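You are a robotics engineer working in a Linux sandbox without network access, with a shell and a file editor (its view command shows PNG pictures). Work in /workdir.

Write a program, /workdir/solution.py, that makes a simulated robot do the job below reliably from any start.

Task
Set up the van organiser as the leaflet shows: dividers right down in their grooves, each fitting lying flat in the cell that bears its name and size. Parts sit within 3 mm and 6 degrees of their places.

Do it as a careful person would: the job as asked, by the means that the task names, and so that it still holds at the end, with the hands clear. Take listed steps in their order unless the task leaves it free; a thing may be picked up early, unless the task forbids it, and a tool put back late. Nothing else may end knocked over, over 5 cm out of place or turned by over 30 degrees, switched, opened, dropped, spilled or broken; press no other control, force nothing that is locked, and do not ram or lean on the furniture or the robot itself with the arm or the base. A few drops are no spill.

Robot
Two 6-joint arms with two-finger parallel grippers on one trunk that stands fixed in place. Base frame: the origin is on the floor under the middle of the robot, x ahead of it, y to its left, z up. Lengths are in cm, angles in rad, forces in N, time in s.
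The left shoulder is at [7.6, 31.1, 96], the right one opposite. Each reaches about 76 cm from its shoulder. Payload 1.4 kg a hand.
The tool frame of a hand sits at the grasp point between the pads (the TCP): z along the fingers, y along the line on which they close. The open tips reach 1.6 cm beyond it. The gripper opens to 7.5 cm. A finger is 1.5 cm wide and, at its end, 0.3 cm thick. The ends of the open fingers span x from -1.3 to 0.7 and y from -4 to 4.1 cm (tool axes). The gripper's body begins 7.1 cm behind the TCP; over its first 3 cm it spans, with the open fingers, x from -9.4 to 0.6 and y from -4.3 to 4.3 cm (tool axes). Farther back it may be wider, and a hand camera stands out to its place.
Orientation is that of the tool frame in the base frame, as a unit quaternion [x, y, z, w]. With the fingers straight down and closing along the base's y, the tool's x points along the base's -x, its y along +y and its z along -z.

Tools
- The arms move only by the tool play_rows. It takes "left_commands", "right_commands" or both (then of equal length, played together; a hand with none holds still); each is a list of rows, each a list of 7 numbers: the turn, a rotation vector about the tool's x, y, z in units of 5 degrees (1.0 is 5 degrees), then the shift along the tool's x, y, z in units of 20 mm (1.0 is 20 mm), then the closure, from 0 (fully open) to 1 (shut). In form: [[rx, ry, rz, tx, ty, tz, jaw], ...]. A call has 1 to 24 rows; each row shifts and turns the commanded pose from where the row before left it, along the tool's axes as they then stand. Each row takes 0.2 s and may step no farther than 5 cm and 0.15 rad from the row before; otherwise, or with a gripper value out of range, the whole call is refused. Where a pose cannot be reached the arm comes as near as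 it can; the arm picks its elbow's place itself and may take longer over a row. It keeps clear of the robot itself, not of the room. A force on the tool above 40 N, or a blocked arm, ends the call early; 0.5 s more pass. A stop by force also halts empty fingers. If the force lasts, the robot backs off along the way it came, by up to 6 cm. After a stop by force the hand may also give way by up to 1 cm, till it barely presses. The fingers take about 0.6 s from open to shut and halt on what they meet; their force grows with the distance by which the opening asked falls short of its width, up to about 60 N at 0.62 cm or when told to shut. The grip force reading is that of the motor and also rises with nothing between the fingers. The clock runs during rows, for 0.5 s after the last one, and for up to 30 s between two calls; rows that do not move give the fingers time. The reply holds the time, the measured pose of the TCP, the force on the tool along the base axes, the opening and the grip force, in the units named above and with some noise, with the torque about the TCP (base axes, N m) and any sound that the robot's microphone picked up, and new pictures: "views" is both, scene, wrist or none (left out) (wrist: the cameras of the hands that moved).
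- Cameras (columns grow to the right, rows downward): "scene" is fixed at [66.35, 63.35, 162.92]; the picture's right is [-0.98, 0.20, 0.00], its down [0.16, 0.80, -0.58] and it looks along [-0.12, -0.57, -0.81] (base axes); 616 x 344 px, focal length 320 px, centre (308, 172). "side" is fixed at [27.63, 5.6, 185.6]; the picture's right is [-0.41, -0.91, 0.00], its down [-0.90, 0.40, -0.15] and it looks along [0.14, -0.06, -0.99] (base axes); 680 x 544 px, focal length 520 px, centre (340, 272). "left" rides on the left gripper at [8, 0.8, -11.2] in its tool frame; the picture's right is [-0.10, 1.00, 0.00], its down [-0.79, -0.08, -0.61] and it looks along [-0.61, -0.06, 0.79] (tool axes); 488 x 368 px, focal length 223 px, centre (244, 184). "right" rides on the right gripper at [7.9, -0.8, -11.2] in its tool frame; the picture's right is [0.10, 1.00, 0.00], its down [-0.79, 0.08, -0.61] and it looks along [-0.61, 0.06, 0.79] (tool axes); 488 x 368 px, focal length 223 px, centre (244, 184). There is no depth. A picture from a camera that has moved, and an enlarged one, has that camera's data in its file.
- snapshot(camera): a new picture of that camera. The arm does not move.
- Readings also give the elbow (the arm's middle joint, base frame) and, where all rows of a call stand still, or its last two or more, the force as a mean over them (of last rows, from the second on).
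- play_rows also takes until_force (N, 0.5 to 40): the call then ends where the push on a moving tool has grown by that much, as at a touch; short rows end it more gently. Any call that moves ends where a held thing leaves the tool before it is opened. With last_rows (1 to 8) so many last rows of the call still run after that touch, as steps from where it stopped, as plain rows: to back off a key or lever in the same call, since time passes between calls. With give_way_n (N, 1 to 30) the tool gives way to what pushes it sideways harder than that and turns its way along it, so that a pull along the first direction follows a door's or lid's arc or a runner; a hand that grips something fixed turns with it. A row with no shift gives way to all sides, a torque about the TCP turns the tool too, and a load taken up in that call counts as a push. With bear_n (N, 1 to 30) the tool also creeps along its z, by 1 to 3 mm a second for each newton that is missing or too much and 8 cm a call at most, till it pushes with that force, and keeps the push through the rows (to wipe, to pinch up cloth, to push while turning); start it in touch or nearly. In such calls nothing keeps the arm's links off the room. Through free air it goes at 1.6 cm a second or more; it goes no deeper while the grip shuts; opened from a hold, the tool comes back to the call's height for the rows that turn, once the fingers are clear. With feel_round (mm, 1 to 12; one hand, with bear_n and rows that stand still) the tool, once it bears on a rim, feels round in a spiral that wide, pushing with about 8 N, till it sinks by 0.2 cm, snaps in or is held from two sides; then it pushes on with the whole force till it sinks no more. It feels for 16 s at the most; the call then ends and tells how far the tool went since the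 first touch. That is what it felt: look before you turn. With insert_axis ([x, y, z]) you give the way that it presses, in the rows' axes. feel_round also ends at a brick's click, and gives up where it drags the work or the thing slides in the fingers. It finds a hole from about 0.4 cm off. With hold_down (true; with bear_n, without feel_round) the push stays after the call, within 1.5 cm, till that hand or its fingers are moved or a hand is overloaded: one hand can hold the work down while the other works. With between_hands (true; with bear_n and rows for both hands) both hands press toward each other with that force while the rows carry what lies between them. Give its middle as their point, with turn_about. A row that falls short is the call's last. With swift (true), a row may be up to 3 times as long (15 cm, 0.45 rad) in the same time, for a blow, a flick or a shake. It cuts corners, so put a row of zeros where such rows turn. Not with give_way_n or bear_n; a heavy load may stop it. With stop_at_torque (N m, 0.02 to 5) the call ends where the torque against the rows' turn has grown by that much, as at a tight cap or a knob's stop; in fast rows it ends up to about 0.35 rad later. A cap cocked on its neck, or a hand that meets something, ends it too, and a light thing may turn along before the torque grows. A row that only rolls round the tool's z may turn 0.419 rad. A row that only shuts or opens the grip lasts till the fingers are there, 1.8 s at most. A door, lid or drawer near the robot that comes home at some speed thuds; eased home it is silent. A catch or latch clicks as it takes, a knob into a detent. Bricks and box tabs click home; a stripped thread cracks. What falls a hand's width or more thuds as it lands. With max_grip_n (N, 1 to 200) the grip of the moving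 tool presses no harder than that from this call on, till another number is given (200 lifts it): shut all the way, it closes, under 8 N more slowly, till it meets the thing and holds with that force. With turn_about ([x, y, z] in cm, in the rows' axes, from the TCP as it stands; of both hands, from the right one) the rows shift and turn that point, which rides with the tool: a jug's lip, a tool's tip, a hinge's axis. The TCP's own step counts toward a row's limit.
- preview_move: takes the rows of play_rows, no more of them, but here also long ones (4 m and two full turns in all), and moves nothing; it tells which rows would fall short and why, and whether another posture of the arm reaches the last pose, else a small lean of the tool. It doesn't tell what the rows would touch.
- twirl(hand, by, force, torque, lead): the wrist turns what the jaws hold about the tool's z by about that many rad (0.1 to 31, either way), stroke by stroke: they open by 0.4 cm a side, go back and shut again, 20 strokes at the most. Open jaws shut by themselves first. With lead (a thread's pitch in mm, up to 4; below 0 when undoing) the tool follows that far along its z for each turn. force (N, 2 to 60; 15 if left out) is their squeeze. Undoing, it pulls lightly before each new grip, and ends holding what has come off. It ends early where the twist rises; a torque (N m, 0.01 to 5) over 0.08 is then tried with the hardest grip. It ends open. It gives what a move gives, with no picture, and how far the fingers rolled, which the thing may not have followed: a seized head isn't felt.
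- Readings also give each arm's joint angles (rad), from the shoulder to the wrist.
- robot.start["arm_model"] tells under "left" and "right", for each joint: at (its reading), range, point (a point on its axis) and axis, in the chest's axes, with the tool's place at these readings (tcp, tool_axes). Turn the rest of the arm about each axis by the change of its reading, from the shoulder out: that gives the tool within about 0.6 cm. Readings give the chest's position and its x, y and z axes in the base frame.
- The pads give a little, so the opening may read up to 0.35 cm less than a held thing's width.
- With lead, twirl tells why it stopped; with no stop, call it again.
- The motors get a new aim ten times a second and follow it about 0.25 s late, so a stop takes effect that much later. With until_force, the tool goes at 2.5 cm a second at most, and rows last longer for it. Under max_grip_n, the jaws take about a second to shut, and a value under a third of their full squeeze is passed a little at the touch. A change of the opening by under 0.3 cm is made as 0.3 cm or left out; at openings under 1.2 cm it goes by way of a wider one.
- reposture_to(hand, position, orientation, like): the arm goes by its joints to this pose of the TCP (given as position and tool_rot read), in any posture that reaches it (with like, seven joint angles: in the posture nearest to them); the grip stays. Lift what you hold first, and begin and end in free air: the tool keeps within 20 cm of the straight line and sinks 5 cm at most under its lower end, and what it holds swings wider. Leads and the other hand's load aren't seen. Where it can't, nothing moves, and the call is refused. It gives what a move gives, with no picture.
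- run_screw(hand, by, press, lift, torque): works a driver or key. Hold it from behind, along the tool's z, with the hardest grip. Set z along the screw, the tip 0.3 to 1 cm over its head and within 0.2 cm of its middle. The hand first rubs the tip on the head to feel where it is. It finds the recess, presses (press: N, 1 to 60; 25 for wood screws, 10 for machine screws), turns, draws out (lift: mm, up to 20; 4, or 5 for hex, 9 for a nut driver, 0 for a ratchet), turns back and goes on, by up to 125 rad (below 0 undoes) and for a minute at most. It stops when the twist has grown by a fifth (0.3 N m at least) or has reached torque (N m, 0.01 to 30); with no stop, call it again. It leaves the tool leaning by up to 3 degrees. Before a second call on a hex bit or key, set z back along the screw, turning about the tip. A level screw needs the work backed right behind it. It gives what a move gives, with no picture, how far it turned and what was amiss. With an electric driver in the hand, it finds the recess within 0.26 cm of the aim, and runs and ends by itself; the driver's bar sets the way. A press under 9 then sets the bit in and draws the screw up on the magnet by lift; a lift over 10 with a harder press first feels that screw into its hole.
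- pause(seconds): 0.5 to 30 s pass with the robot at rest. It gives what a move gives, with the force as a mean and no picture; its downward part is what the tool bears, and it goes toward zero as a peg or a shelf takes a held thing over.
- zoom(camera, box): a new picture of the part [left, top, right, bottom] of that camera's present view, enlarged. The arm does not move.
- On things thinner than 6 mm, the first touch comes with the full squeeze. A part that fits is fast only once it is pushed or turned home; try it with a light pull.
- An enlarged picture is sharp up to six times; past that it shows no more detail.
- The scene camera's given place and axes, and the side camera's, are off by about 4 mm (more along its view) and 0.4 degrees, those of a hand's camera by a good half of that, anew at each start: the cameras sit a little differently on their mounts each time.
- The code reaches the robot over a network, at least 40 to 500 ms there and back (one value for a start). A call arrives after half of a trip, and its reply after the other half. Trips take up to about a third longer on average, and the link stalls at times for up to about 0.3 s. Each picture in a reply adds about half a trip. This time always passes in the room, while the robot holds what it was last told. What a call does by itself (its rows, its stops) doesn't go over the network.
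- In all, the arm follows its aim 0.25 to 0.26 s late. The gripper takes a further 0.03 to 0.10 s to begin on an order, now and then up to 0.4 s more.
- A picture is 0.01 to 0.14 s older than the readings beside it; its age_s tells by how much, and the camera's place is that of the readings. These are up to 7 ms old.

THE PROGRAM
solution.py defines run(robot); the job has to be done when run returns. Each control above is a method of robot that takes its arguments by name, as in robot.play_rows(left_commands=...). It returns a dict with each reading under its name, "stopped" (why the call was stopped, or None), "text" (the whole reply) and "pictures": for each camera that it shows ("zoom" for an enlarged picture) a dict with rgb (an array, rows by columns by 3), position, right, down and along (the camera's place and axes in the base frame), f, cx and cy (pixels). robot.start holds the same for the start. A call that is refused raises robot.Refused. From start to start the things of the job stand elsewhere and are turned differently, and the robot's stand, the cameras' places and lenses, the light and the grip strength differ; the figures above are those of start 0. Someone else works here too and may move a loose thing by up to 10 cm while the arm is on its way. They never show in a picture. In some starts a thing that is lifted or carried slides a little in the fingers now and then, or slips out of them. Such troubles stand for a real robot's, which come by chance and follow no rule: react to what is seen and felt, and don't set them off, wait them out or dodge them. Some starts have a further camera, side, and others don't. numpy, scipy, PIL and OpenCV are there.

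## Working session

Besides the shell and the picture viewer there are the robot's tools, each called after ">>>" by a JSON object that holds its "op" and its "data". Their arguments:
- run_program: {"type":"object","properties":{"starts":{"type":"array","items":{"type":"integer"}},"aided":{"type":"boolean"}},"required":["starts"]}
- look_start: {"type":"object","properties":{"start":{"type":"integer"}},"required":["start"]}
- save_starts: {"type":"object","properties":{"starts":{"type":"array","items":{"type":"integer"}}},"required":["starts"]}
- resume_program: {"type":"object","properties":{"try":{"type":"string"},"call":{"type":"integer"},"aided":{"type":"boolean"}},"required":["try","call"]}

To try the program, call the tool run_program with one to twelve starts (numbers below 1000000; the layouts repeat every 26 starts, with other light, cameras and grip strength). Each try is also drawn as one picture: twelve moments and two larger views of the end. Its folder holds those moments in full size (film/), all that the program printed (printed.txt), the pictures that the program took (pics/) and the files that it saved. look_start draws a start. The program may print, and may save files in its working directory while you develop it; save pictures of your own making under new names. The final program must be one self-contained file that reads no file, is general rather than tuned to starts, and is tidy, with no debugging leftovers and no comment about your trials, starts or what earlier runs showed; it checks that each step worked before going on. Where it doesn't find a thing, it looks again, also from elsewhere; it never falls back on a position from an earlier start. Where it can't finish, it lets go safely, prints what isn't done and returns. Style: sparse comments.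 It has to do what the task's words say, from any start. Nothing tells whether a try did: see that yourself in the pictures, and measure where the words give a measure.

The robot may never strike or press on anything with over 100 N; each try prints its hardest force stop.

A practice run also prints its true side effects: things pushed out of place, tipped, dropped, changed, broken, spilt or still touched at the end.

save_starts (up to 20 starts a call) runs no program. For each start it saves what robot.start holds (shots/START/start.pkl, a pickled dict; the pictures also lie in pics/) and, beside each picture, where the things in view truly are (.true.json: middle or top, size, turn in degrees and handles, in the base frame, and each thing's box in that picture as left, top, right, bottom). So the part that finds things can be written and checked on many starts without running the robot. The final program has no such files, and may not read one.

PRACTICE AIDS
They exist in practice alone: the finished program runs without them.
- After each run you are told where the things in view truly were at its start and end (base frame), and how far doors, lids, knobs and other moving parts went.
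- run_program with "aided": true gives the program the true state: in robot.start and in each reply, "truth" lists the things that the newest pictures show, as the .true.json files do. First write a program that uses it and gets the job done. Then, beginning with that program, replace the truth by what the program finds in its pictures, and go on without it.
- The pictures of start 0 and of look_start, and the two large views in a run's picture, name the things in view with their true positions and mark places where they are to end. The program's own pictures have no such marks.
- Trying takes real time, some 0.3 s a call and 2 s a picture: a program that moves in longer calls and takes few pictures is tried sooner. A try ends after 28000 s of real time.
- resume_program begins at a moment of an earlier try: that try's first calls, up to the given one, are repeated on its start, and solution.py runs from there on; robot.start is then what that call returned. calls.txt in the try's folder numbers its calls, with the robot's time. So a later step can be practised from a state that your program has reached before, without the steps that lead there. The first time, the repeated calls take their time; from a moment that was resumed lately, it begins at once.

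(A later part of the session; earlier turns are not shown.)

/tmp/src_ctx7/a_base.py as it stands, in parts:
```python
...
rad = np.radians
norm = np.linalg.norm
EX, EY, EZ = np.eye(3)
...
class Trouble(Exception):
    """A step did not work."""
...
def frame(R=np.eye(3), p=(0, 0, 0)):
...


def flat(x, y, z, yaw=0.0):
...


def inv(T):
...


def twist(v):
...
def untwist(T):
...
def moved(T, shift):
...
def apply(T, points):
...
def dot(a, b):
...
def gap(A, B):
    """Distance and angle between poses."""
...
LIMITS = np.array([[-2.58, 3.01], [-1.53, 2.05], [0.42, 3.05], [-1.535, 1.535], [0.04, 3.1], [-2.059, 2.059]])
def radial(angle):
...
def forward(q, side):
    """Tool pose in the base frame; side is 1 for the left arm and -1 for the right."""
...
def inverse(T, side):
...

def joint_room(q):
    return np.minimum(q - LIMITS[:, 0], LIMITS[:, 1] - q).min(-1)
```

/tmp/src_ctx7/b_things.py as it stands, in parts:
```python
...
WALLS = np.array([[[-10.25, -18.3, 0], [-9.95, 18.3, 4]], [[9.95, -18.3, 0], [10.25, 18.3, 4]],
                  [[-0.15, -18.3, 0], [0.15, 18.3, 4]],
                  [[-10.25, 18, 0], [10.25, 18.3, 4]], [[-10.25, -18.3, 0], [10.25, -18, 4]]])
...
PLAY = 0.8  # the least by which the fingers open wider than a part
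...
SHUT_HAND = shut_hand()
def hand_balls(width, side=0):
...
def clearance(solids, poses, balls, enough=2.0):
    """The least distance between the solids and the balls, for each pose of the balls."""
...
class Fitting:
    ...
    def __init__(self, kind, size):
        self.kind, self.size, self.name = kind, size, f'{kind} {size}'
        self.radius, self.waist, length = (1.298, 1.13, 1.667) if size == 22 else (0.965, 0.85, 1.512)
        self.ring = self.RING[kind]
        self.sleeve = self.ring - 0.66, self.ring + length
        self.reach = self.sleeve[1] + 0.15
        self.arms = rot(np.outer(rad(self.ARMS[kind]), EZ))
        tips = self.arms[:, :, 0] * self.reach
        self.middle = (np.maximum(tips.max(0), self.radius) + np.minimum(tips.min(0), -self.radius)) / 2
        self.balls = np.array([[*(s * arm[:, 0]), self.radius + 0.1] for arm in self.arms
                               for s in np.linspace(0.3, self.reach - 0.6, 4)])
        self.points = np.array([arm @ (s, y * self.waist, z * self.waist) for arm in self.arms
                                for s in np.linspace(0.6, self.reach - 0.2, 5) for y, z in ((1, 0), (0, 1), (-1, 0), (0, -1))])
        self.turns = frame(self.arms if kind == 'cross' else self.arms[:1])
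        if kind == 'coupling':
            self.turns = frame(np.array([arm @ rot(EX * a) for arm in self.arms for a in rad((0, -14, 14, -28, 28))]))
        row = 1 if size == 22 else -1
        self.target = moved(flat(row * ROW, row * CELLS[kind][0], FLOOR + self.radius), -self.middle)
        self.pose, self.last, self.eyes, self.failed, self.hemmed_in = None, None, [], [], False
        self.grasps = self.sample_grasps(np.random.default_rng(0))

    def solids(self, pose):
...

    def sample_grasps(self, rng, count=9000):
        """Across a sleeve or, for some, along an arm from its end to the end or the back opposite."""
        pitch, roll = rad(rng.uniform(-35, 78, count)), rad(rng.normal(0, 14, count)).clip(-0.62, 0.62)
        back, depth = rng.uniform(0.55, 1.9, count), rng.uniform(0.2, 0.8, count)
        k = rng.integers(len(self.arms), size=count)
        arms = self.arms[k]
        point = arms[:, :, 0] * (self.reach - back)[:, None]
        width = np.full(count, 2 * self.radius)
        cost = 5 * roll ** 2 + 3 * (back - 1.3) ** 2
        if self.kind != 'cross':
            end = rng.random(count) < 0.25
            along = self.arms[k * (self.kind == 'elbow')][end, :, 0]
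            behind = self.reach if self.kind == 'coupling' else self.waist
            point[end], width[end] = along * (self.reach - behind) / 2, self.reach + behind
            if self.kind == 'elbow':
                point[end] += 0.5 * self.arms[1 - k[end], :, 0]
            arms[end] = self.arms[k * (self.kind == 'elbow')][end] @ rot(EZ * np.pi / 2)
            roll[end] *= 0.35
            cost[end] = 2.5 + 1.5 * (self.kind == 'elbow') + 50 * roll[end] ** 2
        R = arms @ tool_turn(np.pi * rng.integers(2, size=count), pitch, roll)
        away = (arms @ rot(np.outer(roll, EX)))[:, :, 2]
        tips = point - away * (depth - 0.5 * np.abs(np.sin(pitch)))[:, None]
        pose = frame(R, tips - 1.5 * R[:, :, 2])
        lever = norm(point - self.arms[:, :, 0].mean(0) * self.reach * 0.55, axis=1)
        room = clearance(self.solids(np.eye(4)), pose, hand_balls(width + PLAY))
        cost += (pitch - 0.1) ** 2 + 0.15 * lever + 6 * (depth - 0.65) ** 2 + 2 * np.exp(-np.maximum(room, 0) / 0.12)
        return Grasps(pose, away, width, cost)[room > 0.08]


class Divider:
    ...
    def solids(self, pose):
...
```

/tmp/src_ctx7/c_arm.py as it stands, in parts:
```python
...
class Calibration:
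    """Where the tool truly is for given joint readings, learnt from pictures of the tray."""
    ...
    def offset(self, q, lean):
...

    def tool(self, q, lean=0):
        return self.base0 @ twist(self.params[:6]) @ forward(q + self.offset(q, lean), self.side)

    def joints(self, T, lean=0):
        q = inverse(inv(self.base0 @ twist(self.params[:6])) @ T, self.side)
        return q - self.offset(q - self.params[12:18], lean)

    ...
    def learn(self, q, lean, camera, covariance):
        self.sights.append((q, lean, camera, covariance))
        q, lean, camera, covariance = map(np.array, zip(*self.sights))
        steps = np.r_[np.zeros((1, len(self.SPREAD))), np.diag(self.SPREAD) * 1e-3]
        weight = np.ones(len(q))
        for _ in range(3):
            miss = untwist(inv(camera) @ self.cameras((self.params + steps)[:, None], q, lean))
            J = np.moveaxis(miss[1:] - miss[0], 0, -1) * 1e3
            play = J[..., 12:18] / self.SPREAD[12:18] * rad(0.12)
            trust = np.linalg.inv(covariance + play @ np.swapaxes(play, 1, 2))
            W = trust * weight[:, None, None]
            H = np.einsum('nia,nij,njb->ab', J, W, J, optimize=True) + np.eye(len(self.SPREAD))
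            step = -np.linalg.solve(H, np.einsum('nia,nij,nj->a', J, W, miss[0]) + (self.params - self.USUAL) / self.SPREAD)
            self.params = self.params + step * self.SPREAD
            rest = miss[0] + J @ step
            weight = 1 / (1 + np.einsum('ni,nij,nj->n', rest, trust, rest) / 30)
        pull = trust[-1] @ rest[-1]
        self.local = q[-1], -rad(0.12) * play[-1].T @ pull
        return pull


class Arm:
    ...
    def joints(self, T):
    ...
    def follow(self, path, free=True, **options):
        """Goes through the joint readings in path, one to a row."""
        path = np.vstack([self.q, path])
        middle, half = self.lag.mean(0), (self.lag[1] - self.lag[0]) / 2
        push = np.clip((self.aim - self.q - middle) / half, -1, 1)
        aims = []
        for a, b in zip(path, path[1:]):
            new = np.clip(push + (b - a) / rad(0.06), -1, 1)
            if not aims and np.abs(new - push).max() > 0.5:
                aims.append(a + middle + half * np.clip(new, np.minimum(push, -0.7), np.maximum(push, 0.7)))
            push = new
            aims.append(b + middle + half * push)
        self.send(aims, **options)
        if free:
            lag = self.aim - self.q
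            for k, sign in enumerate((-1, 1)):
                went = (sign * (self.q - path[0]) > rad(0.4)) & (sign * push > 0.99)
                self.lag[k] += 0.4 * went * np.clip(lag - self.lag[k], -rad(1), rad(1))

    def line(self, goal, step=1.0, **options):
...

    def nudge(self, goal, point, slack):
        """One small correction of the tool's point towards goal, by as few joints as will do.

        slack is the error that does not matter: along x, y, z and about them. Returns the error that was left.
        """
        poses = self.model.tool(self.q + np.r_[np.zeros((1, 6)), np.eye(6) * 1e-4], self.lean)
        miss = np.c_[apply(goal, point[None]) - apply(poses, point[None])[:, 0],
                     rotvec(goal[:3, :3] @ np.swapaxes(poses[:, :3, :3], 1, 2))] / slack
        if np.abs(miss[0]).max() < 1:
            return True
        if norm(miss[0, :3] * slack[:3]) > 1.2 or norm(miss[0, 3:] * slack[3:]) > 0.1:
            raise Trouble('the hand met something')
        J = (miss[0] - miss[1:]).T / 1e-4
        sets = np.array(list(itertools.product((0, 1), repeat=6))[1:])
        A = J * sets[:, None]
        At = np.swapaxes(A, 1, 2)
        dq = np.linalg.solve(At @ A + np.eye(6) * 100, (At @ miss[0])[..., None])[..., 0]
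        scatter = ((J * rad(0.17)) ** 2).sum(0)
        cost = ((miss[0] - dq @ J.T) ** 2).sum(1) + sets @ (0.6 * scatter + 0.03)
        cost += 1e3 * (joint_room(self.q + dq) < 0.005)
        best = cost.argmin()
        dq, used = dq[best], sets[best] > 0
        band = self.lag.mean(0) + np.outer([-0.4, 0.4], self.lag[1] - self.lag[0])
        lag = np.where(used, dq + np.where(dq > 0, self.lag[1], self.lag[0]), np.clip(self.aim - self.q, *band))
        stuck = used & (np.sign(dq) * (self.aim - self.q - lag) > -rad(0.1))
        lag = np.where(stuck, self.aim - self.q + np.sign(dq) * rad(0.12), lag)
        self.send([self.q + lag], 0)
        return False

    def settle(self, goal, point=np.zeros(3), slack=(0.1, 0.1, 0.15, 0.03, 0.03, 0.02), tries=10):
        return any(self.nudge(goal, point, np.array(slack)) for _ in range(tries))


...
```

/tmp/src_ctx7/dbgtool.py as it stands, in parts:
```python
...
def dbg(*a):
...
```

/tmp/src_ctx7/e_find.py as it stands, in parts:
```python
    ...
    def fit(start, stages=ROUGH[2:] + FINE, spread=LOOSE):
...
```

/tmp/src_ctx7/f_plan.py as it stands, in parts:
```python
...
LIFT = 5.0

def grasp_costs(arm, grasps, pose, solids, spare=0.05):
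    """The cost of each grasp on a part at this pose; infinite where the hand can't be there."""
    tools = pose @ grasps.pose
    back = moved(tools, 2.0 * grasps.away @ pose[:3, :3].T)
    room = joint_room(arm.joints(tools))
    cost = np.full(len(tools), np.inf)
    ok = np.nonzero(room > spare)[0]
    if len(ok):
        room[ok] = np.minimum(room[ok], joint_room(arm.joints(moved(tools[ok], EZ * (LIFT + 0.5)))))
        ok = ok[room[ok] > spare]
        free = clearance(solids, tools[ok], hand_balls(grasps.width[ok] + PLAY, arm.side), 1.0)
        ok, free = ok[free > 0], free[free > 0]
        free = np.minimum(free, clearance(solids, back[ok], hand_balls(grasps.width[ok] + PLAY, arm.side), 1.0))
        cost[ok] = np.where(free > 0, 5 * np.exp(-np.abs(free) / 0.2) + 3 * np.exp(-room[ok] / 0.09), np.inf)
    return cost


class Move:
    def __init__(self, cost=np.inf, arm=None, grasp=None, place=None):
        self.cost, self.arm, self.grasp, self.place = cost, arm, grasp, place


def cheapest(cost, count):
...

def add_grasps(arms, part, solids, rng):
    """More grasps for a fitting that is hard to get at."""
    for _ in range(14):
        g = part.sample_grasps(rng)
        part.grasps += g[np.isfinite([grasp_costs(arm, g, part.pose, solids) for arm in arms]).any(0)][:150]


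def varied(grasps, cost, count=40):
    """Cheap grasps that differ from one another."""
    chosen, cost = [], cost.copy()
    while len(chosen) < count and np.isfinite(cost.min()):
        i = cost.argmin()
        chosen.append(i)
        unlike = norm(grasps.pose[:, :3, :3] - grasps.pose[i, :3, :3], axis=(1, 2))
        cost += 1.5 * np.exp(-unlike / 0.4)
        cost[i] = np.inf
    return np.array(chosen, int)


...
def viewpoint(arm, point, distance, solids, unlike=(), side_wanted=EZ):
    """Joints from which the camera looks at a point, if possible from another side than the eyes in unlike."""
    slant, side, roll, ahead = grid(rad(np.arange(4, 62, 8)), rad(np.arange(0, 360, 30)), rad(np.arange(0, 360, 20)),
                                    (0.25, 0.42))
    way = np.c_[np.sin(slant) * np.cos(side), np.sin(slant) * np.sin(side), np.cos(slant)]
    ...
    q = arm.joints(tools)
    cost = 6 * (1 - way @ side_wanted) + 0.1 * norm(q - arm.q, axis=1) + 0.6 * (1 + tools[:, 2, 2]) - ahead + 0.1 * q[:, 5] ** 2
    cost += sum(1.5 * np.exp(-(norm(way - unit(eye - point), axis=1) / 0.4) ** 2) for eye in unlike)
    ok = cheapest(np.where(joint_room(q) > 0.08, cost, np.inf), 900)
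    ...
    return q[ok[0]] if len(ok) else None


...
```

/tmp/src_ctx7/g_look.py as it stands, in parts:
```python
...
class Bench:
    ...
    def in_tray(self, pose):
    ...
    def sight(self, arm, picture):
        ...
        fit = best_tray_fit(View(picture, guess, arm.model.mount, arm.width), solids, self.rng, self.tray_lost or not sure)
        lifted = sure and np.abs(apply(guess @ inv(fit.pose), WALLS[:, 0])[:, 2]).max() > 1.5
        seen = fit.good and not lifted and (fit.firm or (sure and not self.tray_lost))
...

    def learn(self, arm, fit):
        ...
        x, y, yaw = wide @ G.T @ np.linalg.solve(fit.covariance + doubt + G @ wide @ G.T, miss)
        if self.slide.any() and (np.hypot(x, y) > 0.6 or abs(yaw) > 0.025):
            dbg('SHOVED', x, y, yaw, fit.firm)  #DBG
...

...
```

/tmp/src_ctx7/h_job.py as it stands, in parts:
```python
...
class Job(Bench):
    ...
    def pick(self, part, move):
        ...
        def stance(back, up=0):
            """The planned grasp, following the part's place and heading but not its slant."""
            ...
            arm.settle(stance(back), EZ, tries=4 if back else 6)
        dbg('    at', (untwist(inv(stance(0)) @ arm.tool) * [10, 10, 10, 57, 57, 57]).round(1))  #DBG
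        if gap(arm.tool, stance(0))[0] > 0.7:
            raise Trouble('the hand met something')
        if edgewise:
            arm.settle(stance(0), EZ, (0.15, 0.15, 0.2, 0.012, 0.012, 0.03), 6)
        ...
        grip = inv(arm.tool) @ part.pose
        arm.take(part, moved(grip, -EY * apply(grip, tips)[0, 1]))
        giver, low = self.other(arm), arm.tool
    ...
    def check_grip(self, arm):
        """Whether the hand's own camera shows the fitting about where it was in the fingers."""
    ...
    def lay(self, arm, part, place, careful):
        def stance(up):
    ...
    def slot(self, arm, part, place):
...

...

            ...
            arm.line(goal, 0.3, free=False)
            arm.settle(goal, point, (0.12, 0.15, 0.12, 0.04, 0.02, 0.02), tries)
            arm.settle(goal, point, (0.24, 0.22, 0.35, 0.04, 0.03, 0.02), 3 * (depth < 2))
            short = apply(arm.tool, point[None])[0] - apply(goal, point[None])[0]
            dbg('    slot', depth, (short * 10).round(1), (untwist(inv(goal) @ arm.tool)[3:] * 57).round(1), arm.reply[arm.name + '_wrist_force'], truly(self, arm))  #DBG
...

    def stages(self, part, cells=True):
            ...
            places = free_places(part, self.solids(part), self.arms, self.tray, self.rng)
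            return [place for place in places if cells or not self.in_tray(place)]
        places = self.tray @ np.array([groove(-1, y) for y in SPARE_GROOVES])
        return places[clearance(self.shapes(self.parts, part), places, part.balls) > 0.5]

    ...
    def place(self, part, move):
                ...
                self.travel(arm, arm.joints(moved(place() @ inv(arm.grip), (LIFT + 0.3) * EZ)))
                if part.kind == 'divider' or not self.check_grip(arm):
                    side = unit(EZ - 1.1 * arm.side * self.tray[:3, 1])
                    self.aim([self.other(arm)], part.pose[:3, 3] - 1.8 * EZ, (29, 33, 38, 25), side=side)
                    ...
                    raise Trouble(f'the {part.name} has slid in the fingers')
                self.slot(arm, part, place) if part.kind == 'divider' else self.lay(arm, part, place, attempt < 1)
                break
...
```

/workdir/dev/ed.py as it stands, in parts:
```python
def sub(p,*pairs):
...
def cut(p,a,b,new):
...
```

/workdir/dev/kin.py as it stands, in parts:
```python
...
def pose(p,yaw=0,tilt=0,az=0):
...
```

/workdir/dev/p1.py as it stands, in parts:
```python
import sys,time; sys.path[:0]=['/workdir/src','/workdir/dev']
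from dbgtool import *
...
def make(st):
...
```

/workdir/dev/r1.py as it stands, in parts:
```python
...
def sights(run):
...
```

```bash
cd /workdir; python3 dev/build.py dev; cat > /tmp/e1.py <<'E'
import sys; sys.path.insert(0,'/workdir/dev')
from ed import *
sub('a_base.py','''def joint_room(q):
    return np.minimum(q - LIMITS[:, 0], LIMITS[:, 1] - q).min(-1)
''','''def joint_room(q):
    return np.minimum(q - LIMITS[:, 0], LIMITS[:, 1] - q).min(-1)


def stretch(q):
    """1 for a straight elbow, with which the arm is least exact, and about 0 for a well bent one."""
    return np.exp((LIMITS[2, 0] - q[..., 2]) / 0.14)
''')
cut('f_plan.py','def grasp_costs','class Move','''def grasp_costs(arm, grasps, pose, solids, spare=0.05):
    """The cost of each grasp on a part at this pose; infinite where the hand can't be there."""
    tools = pose @ grasps.pose
    back = moved(tools, 2.0 * grasps.away @ pose[:3, :3].T)
    q = arm.joints(tools)
    room, cost = joint_room(q), np.full(len(tools), np.inf)
    ok = np.nonzero(room > spare)[0]
    if len(ok):
        room[ok] = np.minimum(room[ok], joint_room(arm.joints(moved(tools[ok], EZ * (LIFT + 0.5)))))
        ok, free = ok[room[ok] > spare], np.ones(len(tools))
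        for poses, play in ((tools, PLAY), (back, PLAY), (tools, PLAY / 4)):
            free[ok] = np.minimum(free[ok], clearance(solids, poses[ok], hand_balls(grasps.width[ok] + play, arm.side), 1.0))
            ok = ok[free[ok] > 0]
        cost[ok] = 5 * np.exp(-free[ok] / 0.2) + 3 * np.exp(-room[ok] / 0.09) + 5 * stretch(q[ok]) ** 0.6
    return cost


''')
sub('f_plan.py',"    cost += sum(1.5 * np.exp(-(norm(way","    cost += 8 * stretch(q) + sum(1.5 * np.exp(-(norm(way")
E
python3 /tmp/e1.py; cat > dev/p4.py <<'E'
from p1 import *
J=make(int(sys.argv[1]));f=[p for p in J.fittings if p.name==sys.argv[2]][0];print(f.name,f.pose.round(2))
for p in J.parts[:J.parts.index(f)]: p.pose=p.target
rng=np.random.default_rng(1)
for k in range(3): f.grasps+=f.sample_grasps(rng)
for arm in J.arms:
    g=f.grasps;tools=f.pose@g.pose;q=arm.joints(tools);room=joint_room(q);up=joint_room(arm.joints(moved(tools,EZ*5.5)))
    free=clearance(J.solids(f),tools,hand_balls(g.width+PLAY,arm.side),1.0)
    print(arm.name)
    for i in np.argsort(-np.where(free>0,np.minimum(room,up),-9))[:6]: print(round(room[i],3),round(up[i],3),round(free[i],2),q[i],tools[i][:3,2],g.width[i].round(1),g.cost[i].round(1))
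    print()
    for i in np.argsort(-np.where(free>0,room,-9))[:4]: print(round(room[i],3),round(up[i],3),round(free[i],2),q[i],tools[i][:3,2],g.width[i].round(1),g.cost[i].round(1))
    print()
    for i in np.argsort(-room)[:4]: print(round(room[i],3),round(up[i],3),round(free[i],2),q[i],tools[i][:3,2],g.width[i].round(1),g.cost[i].round(1))
E
cd dev; python3 p4.py 13 "elbow 15"; grep -n "elbow 15" ../runs/021_start13/log.txt | cut -c1-200 | head -20
```

```text
elbow 15 [[  0.87   0.5    0.    17.6 ]
 [ -0.5    0.87   0.   -34.63]
 [  0.     0.     1.    -0.2 ]
 [  0.     0.     0.     1.  ]]
left
-0.179 -0.179 0.16 [0.68 1.58 0.24 1.66 1.27 0.06] [-0.44 -0.03 -0.9 ] 1.9 1.7
-0.179 -0.179 0.06 [0.72 1.58 0.24 1.66 1.49 0.17] [-0.31  0.16 -0.94] 1.9 0.9
-0.179 -0.179 0.0 [ 0.87  1.6   0.24  1.64  2.05 -1.18] [ 0.16  0.52 -0.84] 4.6 5.9
-0.179 -0.179 0.1 [0.69 1.58 0.24 1.66 1.35 0.1 ] [-0.39  0.04 -0.92] 1.9 0.8
-0.179 -0.179 0.21 [0.74 1.58 0.24 1.66 1.5  0.2 ] [-0.29  0.17 -0.94] 4.6 4.5
-0.179 -0.179 0.02 [0.71 1.58 0.24 1.66 1.47 0.17] [-0.31  0.14 -0.94] 1.9 1.1

-0.179 -0.235 0.19 [0.87 1.59 0.24 1.71 2.45 2.13] [ 0.43  0.69 -0.59] 4.6 6.0
-0.179 -0.231 0.22 [0.71 1.59 0.24 1.71 1.45 0.15] [-0.37  0.16 -0.92] 1.9 0.6
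-0.179 -0.228 0.19 [0.68 1.59 0.24 1.71 1.28 0.04] [-0.47  0.01 -0.88] 1.9 1.7
-0.179 -0.229 0.13 [0.72 1.59 0.24 1.71 1.53 0.2 ] [-0.31  0.23 -0.92] 1.9 1.2

-0.179 -0.231 -0.53 [ 0.89  1.61  0.24  1.71  2.01 -1.17] [ 0.1   0.56 -0.82] 1.9 1.4
-0.179 -0.227 -0.49 [ 0.89  1.61  0.24  1.71  2.02 -1.17] [ 0.11  0.56 -0.82] 1.9 1.2
-0.179 -0.235 -0.73 [0.88 1.6  0.24 1.71 2.53 2.23] [ 0.49  0.7  -0.52] 4.6 6.1
-0.179 -0.232 -0.41 [ 0.89  1.6   0.24  1.71  1.99 -1.18] [ 0.09  0.54 -0.84] 1.9 1.4
right
0.193 0.207 0.02 [0.05 1.45 0.61 0.25 2.06 0.32] [ 0.67 -0.44 -0.6 ] 4.6 6.3
0.179 0.187 0.07 [0.04 1.46 0.6  0.28 2.03 0.34] [ 0.66 -0.42 -0.62] 4.6 6.0
0.176 0.179 0.06 [0.03 1.45 0.6  0.29 2.01 0.35] [ 0.66 -0.4  -0.63] 4.6 6.0
0.167 0.174 0.04 [0.04 1.46 0.59 0.29 2.02 0.35] [ 0.66 -0.41 -0.63] 4.6 5.5
0.151 0.166 0.03 [0.05 1.47 0.57 0.28 2.07 0.31] [ 0.66 -0.44 -0.6 ] 4.6 6.1
0.129 0.143 0.06 [0.05 1.48 0.55 0.3  2.06 0.32] [ 0.66 -0.44 -0.61] 4.6 5.7

0.193 0.207 0.02 [0.05 1.45 0.61 0.25 2.06 0.32] [ 0.67 -0.44 -0.6 ] 4.6 6.3
0.179 0.187 0.07 [0.04 1.46 0.6  0.28 2.03 0.34] [ 0.66 -0.42 -0.62] 4.6 6.0
0.176 0.179 0.06 [0.03 1.45 0.6  0.29 2.01 0.35] [ 0.66 -0.4  -0.63] 4.6 6.0
0.167 0.174 0.04 [0.04 1.46 0.59 0.29 2.02 0.35] [ 0.66 -0.41 -0.63] 4.6 5.5

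0.754 0.83 -3.87 [ 0.03  1.3   1.19 -0.48  2.02  0.37] [ 0.83 -0.41 -0.38] 4.6 7.7
0.747 0.836 -4.18 [ 0.03  1.3   1.19 -0.49  2.01  0.39] [ 0.83 -0.4  -0.38] 4.6 7.1
0.741 0.794 -3.45 [ 0.02  1.29  1.16 -0.39  1.96  0.43] [ 0.82 -0.37 -0.44] 4.6 7.5
0.74 0.816 -4.2 [ 0.04  1.31  1.17 -0.48  2.04  0.34] [ 0.82 -0.42 -0.38] 4.6 6.4
383:    cover elbow 15 0.853 0.172
442:    cover elbow 15 0.826 0.175
539:    155 inspect elbow 15 0.84 d [ 1.8  0.8  0.   0.  -0.   0.3] ERR [ 4.  -2.5 -0.4] yaw 0.0 tilt 0/0
540:TROUBLE elbow 15 the hands cannot get at the elbow 15
542:    156 inspect elbow 15 0.81 d [-0.8  1.6 -3.   1.8 -1.3 -1.3] ERR [ 3.7 -0.9 -3.5] yaw -1.2 tilt 2/0
543:TROUBLE elbow 15 the hands cannot get at the elbow 15
545:    157 inspect elbow 15 0.92 d [-0.4 -2.6  3.1 -1.8  1.3  1.1] ERR [ 2.3 -2.8 -0.3] yaw -0.2 tilt 0/0
546:TROUBLE elbow 15 the hands cannot get at the elbow 15
548:    158 inspect elbow 15 0.85 d [ 2.   1.2 -0.  -0.   0.   0.2] ERR [ 4.7 -2.8 -0.4] yaw -0.0 tilt 0/0
549:TROUBLE elbow 15 the hands cannot get at the elbow 15
551:    159 inspect elbow 15 0.83 d [-1.   1.3 -2.4  1.7 -0.8 -1.1] ERR [ 4.1 -1.2 -2.9] yaw -1.1 tilt 2/0
552:TROUBLE elbow 15 the hands cannot get at the elbow 15
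554:    160 inspect elbow 15 0.89 d [-1.1 -2.1  2.5 -1.7  0.8  1.1] ERR [ 2.4 -2.4 -0.4] yaw -0.0 tilt 0/0
555:TROUBLE elbow 15 the hands cannot get at the elbow 15
557:    161 inspect elbow 15 0.83 d [ 1.   0.4 -0.  -0.   0.  -0.2] ERR [ 3.4 -2.5 -0.4] yaw -0.2 tilt 0/0
558:TROUBLE elbow 15 the hands cannot get at the elbow 15
```

```bash
cd /workdir/dev; cat > p5.py <<'E'
from p1 import *
from r1 import sights
J=make(int(sys.argv[1]));f=[p for p in J.fittings if p.name==sys.argv[2]][0]
S=sights(sys.argv[3])
for arm in J.arms:
    s=[x for x in S if x['name']==arm.name and x['firm']]
    M=Calibration(arm.side,s[0]['base0'],s[0]['mount0'])
    M.sights=[(x['q'],x['lean'],x['pose'],x['cov']+np.diag([.1]*3+[.002]*3)**2) for x in s[:-1]]
    for _ in range(4): M.learn(s[-1]['q'],s[-1]['lean'],s[-1]['pose'],s[-1]['cov']);M.sights.pop()
    M.local=None;arm.model=M;print(np.degrees(M.params[12:18]),M.params[:6])
for p in J.parts[:J.parts.index(f)]: p.pose=p.target
rng=np.random.default_rng(1)
for k in range(8): f.grasps+=f.sample_grasps(rng)
arm=J.arms[1];print(f.pose[:3,3])
for d in (0,.4):
    pose=moved(f.pose,[d,-d/2,0])
    g=f.grasps;tools=pose@g.pose;q=arm.joints(tools);room=joint_room(q);ok=room>-.1;g,tools,q,room=g[ok],tools[ok],q[ok],room[ok]
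    free=clearance(J.solids(f),tools,hand_balls(g.width+PLAY,arm.side),1.0)
    for lim in (0,-.2,-.4):
      for end in (0,1):
        for i in np.argsort(-np.where((free>lim)&((g.width>3)==end),room,-9))[:2]: print(d,lim,round(room[i],3),round(free[i],2),q[i],tools[i][:3,2],g.width[i].round(1),g.cost[i].round(1), 'ball',SHUT_HAND[np.argmin([clearance(J.solids(f),tools[i][None],b[None])[0] for b in hand_balls(g.width[i]+PLAY,arm.side)])])
E
time python3 p5.py 13 "elbow 15" 021_start13
```

```text
[-0.55  0.44  0.56 -2.44  0.34  0.23] [ 0.52 -0.86 -0.26  0.01 -0.02 -0.01]
[ 0.19  0.52 -0.84 -2.22  0.08 -0.28] [-0.08 -1.63 -0.44 -0.01 -0.01 -0.01]
[ 17.6  -34.63  -0.2 ]
0 0 0.62 -4.53 [ 0.06  1.38  1.04 -0.39  2.09  0.27] [ 0.82 -0.45 -0.35] 4.6 6.4 ball [  8.1   0.  -11.5   1.4   0. ]
0 0 0.069 -3.65 [-0.29  1.68  0.49 -0.    0.43 -1.08] [ 0.6   0.77 -0.22] 1.9 3.7 ball [  8.1   0.  -11.5   1.4   0. ]
0 0 0.62 -4.53 [ 0.06  1.38  1.04 -0.39  2.09  0.27] [ 0.82 -0.45 -0.35] 4.6 6.4 ball [  8.1   0.  -11.5   1.4   0. ]
0 0 0.069 -3.65 [-0.29  1.68  0.49 -0.    0.43 -1.08] [ 0.6   0.77 -0.22] 1.9 3.7 ball [  8.1   0.  -11.5   1.4   0. ]
0 -0.2 0.62 -4.53 [ 0.06  1.38  1.04 -0.39  2.09  0.27] [ 0.82 -0.45 -0.35] 4.6 6.4 ball [  8.1   0.  -11.5   1.4   0. ]
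0 -0.2 0.069 -3.65 [-0.29  1.68  0.49 -0.    0.43 -1.08] [ 0.6   0.77 -0.22] 1.9 3.7 ball [  8.1   0.  -11.5   1.4   0. ]
0 -0.2 0.172 -0.17 [0.02 1.47 0.59 0.26 1.95 0.4 ] [ 0.71 -0.37 -0.6 ] 4.6 6.2 ball [ 0.49 -0.23  0.4   0.23 -1.  ]
0 -0.2 0.049 -0.06 [0.02 1.53 0.47 0.35 1.97 0.38] [ 0.7  -0.38 -0.61] 4.6 6.1 ball [ 0.49 -0.23  0.4   0.23 -1.  ]
0 -0.4 0.62 -4.53 [ 0.06  1.38  1.04 -0.39  2.09  0.27] [ 0.82 -0.45 -0.35] 4.6 6.4 ball [  8.1   0.  -11.5   1.4   0. ]
0 -0.4 0.069 -3.65 [-0.29  1.68  0.49 -0.    0.43 -1.08] [ 0.6   0.77 -0.22] 1.9 3.7 ball [  8.1   0.  -11.5   1.4   0. ]
0 -0.4 0.306 -0.39 [-0.    1.41  0.73  0.16  1.89  0.45] [ 0.74 -0.32 -0.59] 4.6 7.0 ball [ 0.49 -0.23  0.4   0.23 -1.  ]
0 -0.4 0.305 -0.39 [-0.02  1.41  0.73  0.17  1.84  0.48] [ 0.74 -0.28 -0.61] 4.6 7.4 ball [ 0.48 -0.27 -0.2   0.27 -1.  ]
0.4 0 0.58 -4.53 [ 0.05  1.4   1.   -0.37  2.08  0.27] [ 0.82 -0.45 -0.35] 4.6 6.4 ball [  8.1   0.  -11.5   1.4   0. ]
0.4 0 0.489 -3.22 [ 0.03  1.4   0.91 -0.16  2.    0.37] [ 0.79 -0.4  -0.46] 4.6 5.8 ball [  8.1   0.  -11.5   1.4   0. ]
0.4 0 0.041 0.02 [0.01 1.53 0.46 0.34 1.91 0.42] [ 0.71 -0.34 -0.61] 4.6 6.2 ball [ 0.49 -0.23  0.4   0.23 -1.  ]
0.4 0 -0.026 0.02 [-0.    1.56  0.39  0.39  1.9   0.43] [ 0.71 -0.33 -0.63] 4.6 6.5 ball [ 0.49 -0.23  0.4   0.23 -1.  ]
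0.4 -0.2 0.58 -4.53 [ 0.05  1.4   1.   -0.37  2.08  0.27] [ 0.82 -0.45 -0.35] 4.6 6.4 ball [  8.1   0.  -11.5   1.4   0. ]
0.4 -0.2 0.489 -3.22 [ 0.03  1.4   0.91 -0.16  2.    0.37] [ 0.79 -0.4  -0.46] 4.6 5.8 ball [  8.1   0.  -11.5   1.4   0. ]
0.4 -0.2 0.065 -0.17 [0.01 1.52 0.48 0.31 1.95 0.39] [ 0.71 -0.37 -0.6 ] 4.6 6.2 ball [  8.1   0.  -11.5   1.4   0. ]
0.4 -0.2 0.051 -0.17 [-0.    1.53  0.47  0.34  1.89  0.44] [ 0.71 -0.32 -0.62] 4.6 6.0 ball [ 0.48 -0.27 -0.2   0.27 -1.  ]
0.4 -0.4 0.256 -0.4 [-0.06  1.42  0.68  0.34  1.35 -1.19] [ 0.68  0.17 -0.71] 1.9 4.4 ball [ 0.48  0.27 -0.2   0.27  1.  ]
0.4 -0.4 0.005 -0.29 [-0.14  1.54  0.42  0.51  1.07 -1.18] [ 0.64  0.39 -0.66] 1.9 3.8 ball [ 0.48  0.27 -0.2   0.27  1.  ]
0.4 -0.4 0.235 -0.26 [-0.    1.45  0.66  0.19  1.89  0.44] [ 0.74 -0.32 -0.59] 4.6 7.0 ball [  8.1   0.  -11.5   1.4   0. ]
0.4 -0.4 0.233 -0.39 [-0.02  1.45  0.65  0.21  1.83  0.48] [ 0.74 -0.28 -0.61] 4.6 7.4 ball [ 0.48 -0.27 -0.2   0.27 -1.  ]
real	0m10.911s
user	0m16.093s
sys	0m0.447s
```

```bash
cd /workdir/dev; cat > /tmp/e2.py <<'E'
import sys; sys.path.insert(0,'/workdir/dev')
from ed import *
sub('b_things.py',"def sample_grasps(self, rng, count=9000):","def sample_grasps(self, rng, count=9000, depths=(0.2, 0.8)):","rng.uniform(0.2, 0.8, count)","rng.uniform(*depths, count)")
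E
python3 /tmp/e2.py; cat > p5.py <<'E'
from p1 import *
from r1 import sights
J=make(int(sys.argv[1]));f=[p for p in J.fittings if p.name==sys.argv[2]][0]
S=sights(sys.argv[3])
for arm in J.arms:
    s=[x for x in S if x['name']==arm.name and x['firm']]
    M=Calibration(arm.side,s[0]['base0'],s[0]['mount0'])
    M.sights=[(x['q'],x['lean'],x['pose'],x['cov']+np.diag([.1]*3+[.002]*3)**2) for x in s[:-1]]
    for _ in range(4): M.learn(s[-1]['q'],s[-1]['lean'],s[-1]['pose'],s[-1]['cov']);M.sights.pop()
    M.local=None;arm.model=M
for p in J.parts[:J.parts.index(f)]: p.pose=p.target
rng=np.random.default_rng(1)
arm=J.arms[1];print(f.pose[:3,3])
for depths in ((.2,.5),(0,.1),(-.2,-.1)):
  g0=f.sample_grasps(rng,9000,depths)
  for k in range(10): g0+=f.sample_grasps(rng,9000,depths)
  for d in (0,.4):
    pose=moved(f.pose,[d,-d/2,0])
    g=g0;tools=pose@g.pose;q=arm.joints(tools);room=joint_room(q);ok=room>-.1;g,tools,q,room=g[ok],tools[ok],q[ok],room[ok]
    free=clearance(J.solids(f),tools,hand_balls(g.width+PLAY,arm.side),1.0)
    for lim in (0,-.15):
      for end in (0,1):
        m=(free>lim)&((g.width>3)==end)
        for i in np.argsort(-np.where(m,room,-9))[:int(m.any())]: print(depths,d,lim,(m&(room>.05)).sum(),round(room[i],3),round(free[i],2),q[i],tools[i][:3,2],g.width[i].round(1),g.cost[i].round(1), 'ball',SHUT_HAND[np.argmin([clearance(J.solids(f),tools[i][None],b[None])[0] for b in hand_balls(g.width[i]+PLAY,arm.side)])])
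E
time python3 p5.py 13 "elbow 15" 021_start13
```

```text
[ 17.6  -34.63  -0.2 ]
(0.2, 0.5) 0 -0.15 1 0.13 -0.14 [0.02 1.49 0.55 0.29 1.96 0.39] [ 0.71 -0.37 -0.6 ] 4.6 6.0 ball [ 0.49 -0.23  0.4   0.23 -1.  ]
(0.2, 0.5) 0.4 0 0 0.042 0.02 [0.01 1.53 0.46 0.34 1.91 0.42] [ 0.71 -0.34 -0.61] 4.6 6.4 ball [ 0.49 -0.23  0.4   0.23 -1.  ]
(0.2, 0.5) 0.4 -0.15 2 0.101 -0.11 [-0.    1.5   0.52  0.3   1.89  0.43] [ 0.72 -0.33 -0.61] 4.6 6.2 ball [ 0.48 -0.27 -0.2   0.27 -1.  ]
(0, 0.1) 0 0 11 0.128 0.01 [0.01 1.48 0.55 0.31 1.92 0.41] [ 0.71 -0.35 -0.62] 4.6 7.7 ball [ 0.49 -0.23  0.4   0.23 -1.  ]
(0, 0.1) 0 -0.15 47 0.279 -0.11 [0.01 1.42 0.7  0.18 1.91 0.43] [ 0.73 -0.34 -0.59] 4.6 8.1 ball [ 0.49 -0.23  0.4   0.23 -1.  ]
(0, 0.1) 0.4 0 11 0.163 0.03 [0.   1.47 0.58 0.26 1.91 0.42] [ 0.72 -0.34 -0.6 ] 4.6 7.9 ball [ 0.49 -0.23  0.4   0.23 -1.  ]
(0, 0.1) 0.4 -0.15 26 0.317 -0.08 [-0.02  1.41  0.74  0.14  1.83  0.48] [ 0.75 -0.28 -0.59] 4.6 9.8 ball [ 0.48 -0.27 -0.2   0.27 -1.  ]
(-0.2, -0.1) 0 0 52 0.291 0.01 [0.01 1.41 0.71 0.18 1.91 0.43] [ 0.73 -0.34 -0.59] 4.6 9.2 ball [ 0.49 -0.23  0.4   0.23 -1.  ]
(-0.2, -0.1) 0 -0.15 78 0.396 -0.14 [-0.01  1.37  0.82  0.09  1.87  0.46] [ 0.75 -0.31 -0.58] 4.6 10.8 ball [ 0.49 -0.23  0.4   0.23 -1.  ]
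(-0.2, -0.1) 0.4 0 27 0.242 0.04 [-0.01  1.44  0.66  0.2   1.88  0.45] [ 0.74 -0.32 -0.6 ] 4.6 10.0 ball [ 0.49 -0.23  0.4   0.23 -1.  ]
(-0.2, -0.1) 0.4 -0.15 45 0.352 -0.03 [-0.02  1.39  0.77  0.11  1.84  0.48] [ 0.76 -0.29 -0.58] 4.6 11.3 ball [ 0.49 -0.23  0.4   0.23 -1.  ]
real	0m17.465s
user	0m29.643s
sys	0m0.861s
```

```bash
cd /workdir/dev; ls /tmp/s_*.pkl; time python3 r4.py 021_start23 021_start10 021_start13 021_start22 021_start25 021_start21 021_start1 021_start8
```

```text
/tmp/s_021_start1.pkl
/tmp/s_021_start10.pkl
/tmp/s_021_start13.pkl
/tmp/s_021_start21.pkl
/tmp/s_021_start22.pkl
/tmp/s_021_start23.pkl
/tmp/s_021_start25.pkl
/tmp/s_021_start8.pkl
real	0m1.138s
user	0m1.225s
sys	0m0.062s
```

View /workdir/view/a.png

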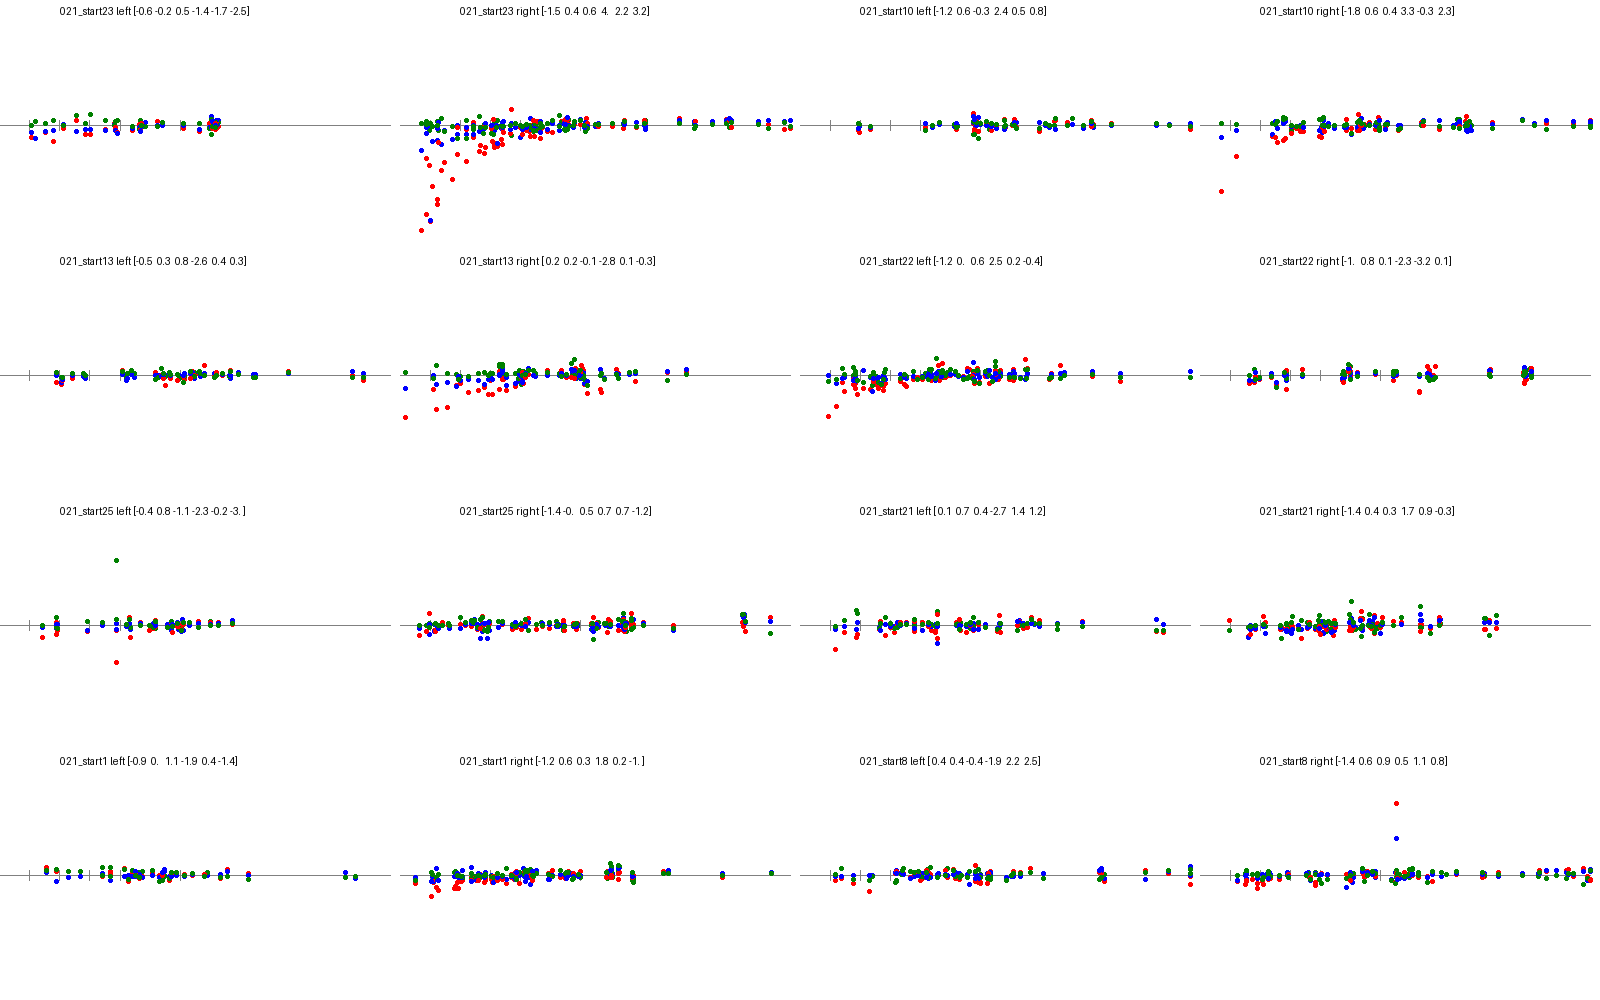

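```bash
cd /workdir/dev; cat > /tmp/e3.py <<'E'
import sys; sys.path.insert(0,'/workdir/dev')
from ed import *
sub('c_arm.py','''    def tool(self, q, lean=0):
        return self.base0 @ twist(self.params[:6]) @ forward(q + self.offset(q, lean), self.side)

    def joints(self, T, lean=0):
        q = inverse(inv(self.base0 @ twist(self.params[:6])) @ T, self.side)
''','''    def shortfall(self, T):
        """By how much a stretched arm falls short, near where that was last seen."""
        if not self.local:
            return 0
        off = T[..., :3, 3] - forward(self.local[0], self.side)[:3, 3]
        return self.local[2] * np.exp(-dot(off, off) / 150)[..., None]

    def tool(self, q, lean=0):
        T = forward(q + self.offset(q, lean), self.side)
        return self.base0 @ twist(self.params[:6]) @ moved(T, self.shortfall(T))

    def joints(self, T, lean=0):
        T = inv(self.base0 @ twist(self.params[:6])) @ T
        q = inverse(moved(T, -self.shortfall(T)), self.side)
''','''        weight = np.ones(len(q))
''','''        weight, out = np.ones(len(q)), radial(-self.side * q[:, 0])[0] * 0.9 * stretch(q)[:, None]
''','''            play = J[..., 12:18] / self.SPREAD[12:18] * rad(0.12)
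''','''            play = np.dstack([J[..., 12:18] / self.SPREAD[12:18] * rad(0.12), J[..., :3] @ out[..., None] / self.SPREAD[0]])
''','''        self.local = q[-1], -rad(0.12) * play[-1].T @ pull
''','''        given = -play[-1].T @ pull
        self.local = q[-1], rad(0.12) * given[:6], out[-1] * given[6]
''','''                self.lag[k] += 0.4 * went * np.clip(lag - self.lag[k], -rad(1), rad(1))
''','''                self.lag[k] += 0.4 * went * (1 - stretch(self.q) ** 0.4) * np.clip(lag - self.lag[k], -rad(1), rad(1))
''','''    def nudge(self, goal, point, slack):''','''    def nudge(self, goal, point, slack, limit):''',
'''        slack is the error that does not matter: along x, y, z and about them. Returns the error that was left.
''','''        slack is the error that does not matter: along x, y, z and about them. True if no more than that was left.
''',
'''        if norm(miss[0, :3] * slack[:3]) > 1.2 or norm(miss[0, 3:] * slack[3:]) > 0.1:
''','''        if norm(miss[0, :3] * slack[:3]) > limit or norm(miss[0, 3:] * slack[3:]) > limit / 12:
            dbg('MET', self.name, miss[0] * slack, self.q, np.degrees(self.aim - self.q), self.reply[self.name + '_wrist_force'])  #DBG
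''','''tries=10):
        return any(self.nudge(goal, point, np.array(slack)) for _ in range(tries))''','''tries=10, limit=2.2):
        return any(self.nudge(goal, point, np.array(slack), limit) for _ in range(tries))''')
sub('g_look.py',"np.abs(apply(guess @ inv(fit.pose), WALLS[:, 0])[:, 2]).max() > 1.5","np.abs(apply(guess @ inv(fit.pose), WALLS[:, 0])[:, 2]).max() > 1.5 + stretch(arm.q)",
"(np.hypot(x, y) > 0.6 or","(np.hypot(x, y) > 0.6 + 1.5 * stretch(arm.q) or")
sub('b_things.py',"rad((0, -14, 14, -28, 28))","rad((0, -22.5, 22.5))")
sub('f_plan.py','''    """More grasps for a fitting that is hard to get at."""
    for _ in range(14):
        g = part.sample_grasps(rng)
''','''    """More grasps, shallow ones too, for a fitting that is hard to get at."""
    for k in range(18):
        g = part.sample_grasps(rng, depths=(0.1, 0.8) if k % 2 else (-0.15, 0.3))
''')
sub('h_job.py','''        dbg('    at', (untwist(inv(stance(0)) @ arm.tool) * [10, 10, 10, 57, 57, 57]).round(1))  #DBG
        if gap(arm.tool, stance(0))[0] > 0.7:
            raise Trouble('the hand met something')
''','''        there = arm.settle(stance(0), EZ, (0.3, 0.3, 0.25, 0.05, 0.05, 0.04), 6)
        dbg('    at', (untwist(inv(stance(0)) @ arm.tool) * [10, 10, 10, 57, 57, 57]).round(1), there, arm.q)  #DBG
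        if not there and (np.abs(arm.tool - stance(0))[:3, 3] > (0.8, 0.8, 0.45)).any():
            raise Trouble('the hand met something')
''','''            arm.settle(goal, point, (0.12, 0.15, 0.12, 0.04, 0.02, 0.02), tries)
            arm.settle(goal, point, (0.24, 0.22, 0.35, 0.04, 0.03, 0.02), 3 * (depth < 2))
''','''            arm.settle(goal, point, (0.12, 0.15, 0.12, 0.04, 0.02, 0.02), tries, limit=1.2)
            arm.settle(goal, point, (0.24, 0.22, 0.35, 0.04, 0.03, 0.02), 3 * (depth < 2), limit=1.2)
''','''                if part.kind == 'divider' or not self.check_grip(arm):
''','''                in_view = part.kind != 'divider' and self.check_grip(arm)
                if part.kind == 'coupling' or not in_view:
''',"self.lay(arm, part, place, attempt < 1)","self.lay(arm, part, place, in_view and attempt < 1)",
'''            return [place for place in places if cells or not self.in_tray(place)]
''','''            elsewhere = norm(places[:, :2, 3] - part.pose[:2, 3], axis=1) > 5 * bool(part.failed)
            return [place for place in places[elsewhere] if cells or not self.in_tray(place)]
''')
E
python3 /tmp/e3.py; cat > p6.py <<'E'
from p1 import *
# fittings dropped anywhere in their cells: how often is there no grasp?
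rng=np.random.default_rng(0)
for st in map(int,sys.argv[1:]):
  J=make(st)
  for d in J.dividers: d.pose=d.target
  for p in J.fittings:
    out=[];g0=p.grasps
    for trial in range(6):
        p.grasps=g0
        walls=[s for s in J.solids(p) if s.bounds[1,2]>.5]
        while 1:
            pose=moved(p.target,np.r_[rng.uniform(-3,3,2),0])@flat(0,0,0,rng.normal(0,.4))
            c=clearance(walls,pose[None],p.balls)[0]
            if -.15<c<0: break
        p.pose=pose;w=''
        for k in range(2):
            cost=min((p.grasps.cost+grasp_costs(a,p.grasps,pose,J.solids(p))).min() for a in J.arms);w+='%.0f/'%cost
            if cost<7: break
            if k==0: add_grasps(J.arms,p,J.solids(p),rng)
        out.append(w[:-1]+(str((pose[:2,3]-p.target[:2,3]).round(1))+'%.0f'%np.degrees(np.arctan2(pose[1,0],pose[0,0])) if cost>99 else ''))
    p.pose=p.target;print(st,p.name,' '.join(out),flush=True)
E
(timeout 550 python3 p6.py 13 > /tmp/o1 & timeout 550 python3 p6.py 23 > /tmp/o2; wait); cat /tmp/o1 /tmp/o2
```

```text
13 cross 22 3 2 2 2 2 2
13 tee 22 3 4 3 4 6 3
13 elbow 22 inf/10 2 2 3 3 4
13 coupling 22 2 7 4 3 4 2
13 cross 15 2 2 2 2 2 2
13 tee 15 2 2 2 2 2 2
13 elbow 15 2 1 2 1 2 1
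13 coupling 15 2 6 4 2 inf/inf[-1.8  2. ]-0 inf/inf[-1.7  1.9]2
23 cross 22 3 4 3 6 5 5
23 tee 22 2 3 3 2 3 3
23 elbow 22 9/7 2 2 2 2 4
23 coupling 22 2 6 4 2 3 2
23 cross 15 2 2 2 2 2 2
23 tee 15 2 2 1 1 1 1
23 elbow 15 3 2 2 2 2 2
23 coupling 15 3 6 4 2 inf/inf[-1.8  2. ]-0 inf/inf[-1.7  1.9]2
```

```bash
cd /workdir/dev; cat > /tmp/e4.py <<'E'
import sys; sys.path.insert(0,'/workdir/dev')
from ed import *
cut('f_plan.py','def add_grasps','def varied','''def add_grasps(arms, part, solids, rng):
    """More grasps for a fitting that is hard to get at: shallow ones too, and such as wedge a coupling off a wall."""
    for k in range(18):
        g = part.sample_grasps(rng, depths=(0.1, 0.8) if k % 2 else (-0.15, 0.3))
        if part.kind == 'coupling' and k % 4 == 1:
            g = g[g.width < 3]
            g.pose, g.cost = g.pose @ frame(p=np.outer(rng.choice((-0.85, 0.85), len(g.cost)), EY)), g.cost + 3
        cost = g.cost + np.min([grasp_costs(arm, g, part.pose, solids) for arm in arms], 0)
        part.grasps += g[cheapest(cost + 3 * rng.random(len(cost)), 150)]


''')
sub('h_job.py',"apply(grip, tips)[0, 1]","apply(grip, tips * (part.kind != 'coupling'))[0, 1]")
E
python3 /tmp/e4.py; (timeout 550 python3 p6.py 13 > /tmp/o1 & timeout 550 python3 p2.py 0 4 13 21 22 23 25 > /tmp/o2; wait); cat /tmp/o1 /tmp/o2
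```

```text
13 cross 22 3 2 2 2 2 2
13 tee 22 3 4 3 4 6 3
13 elbow 22 inf/10 7 4 3 inf/18 5
13 coupling 22 3 3 4 inf/5 6 2
13 cross 15 2 2 2 2 2 2
13 tee 15 2 2 2 2 2 2
13 elbow 15 2 3 2 2 2 2
13 coupling 15 3 7 2 2 1 inf/4
0 [56.  7.] cr2:L4 te2:L4 el2:L9R6 co2:R3 cr1:R2 te1:R7R3 el1:R6L2 co1:L8L3 9
4 [56. -3.] cr2:R7L5L2 te2:R7R4 el2:L7R3 co2:R2 cr1:R2 te1:R3 el1:R11L2 co1:L3 11
13 [56.  2.] cr2:R5L3 te2:R6L3 el2:L7R4 co2:R2 cr1:R2 te1:R3 el1:R17L2 co1:L2 8
21 [56.  2.] cr2:L3 te2:R5L3 el2:L7R4 co2:R2 cr1:R2 te1:R3 el1:R12L2 co1:L4 4
22 [56.  7.] cr2:R6L4 te2:R10L3 el2:L10L7 co2:R3 cr1:R2 te1:R17L2 el1:R5 co1:L4 8
23 [ 56. -13.] cr2:R4 te2:R3 el2:L6R2 co2:R2 cr1:R2 te1:R5R2 el1:R9R2 co1:L3 4
25 [56. -8.] cr2:R8L3 te2:R5R3 el2:L7R3 co2:R2 cr1:R2 te1:R6R2 el1:R12R2 co1:L4 6
```

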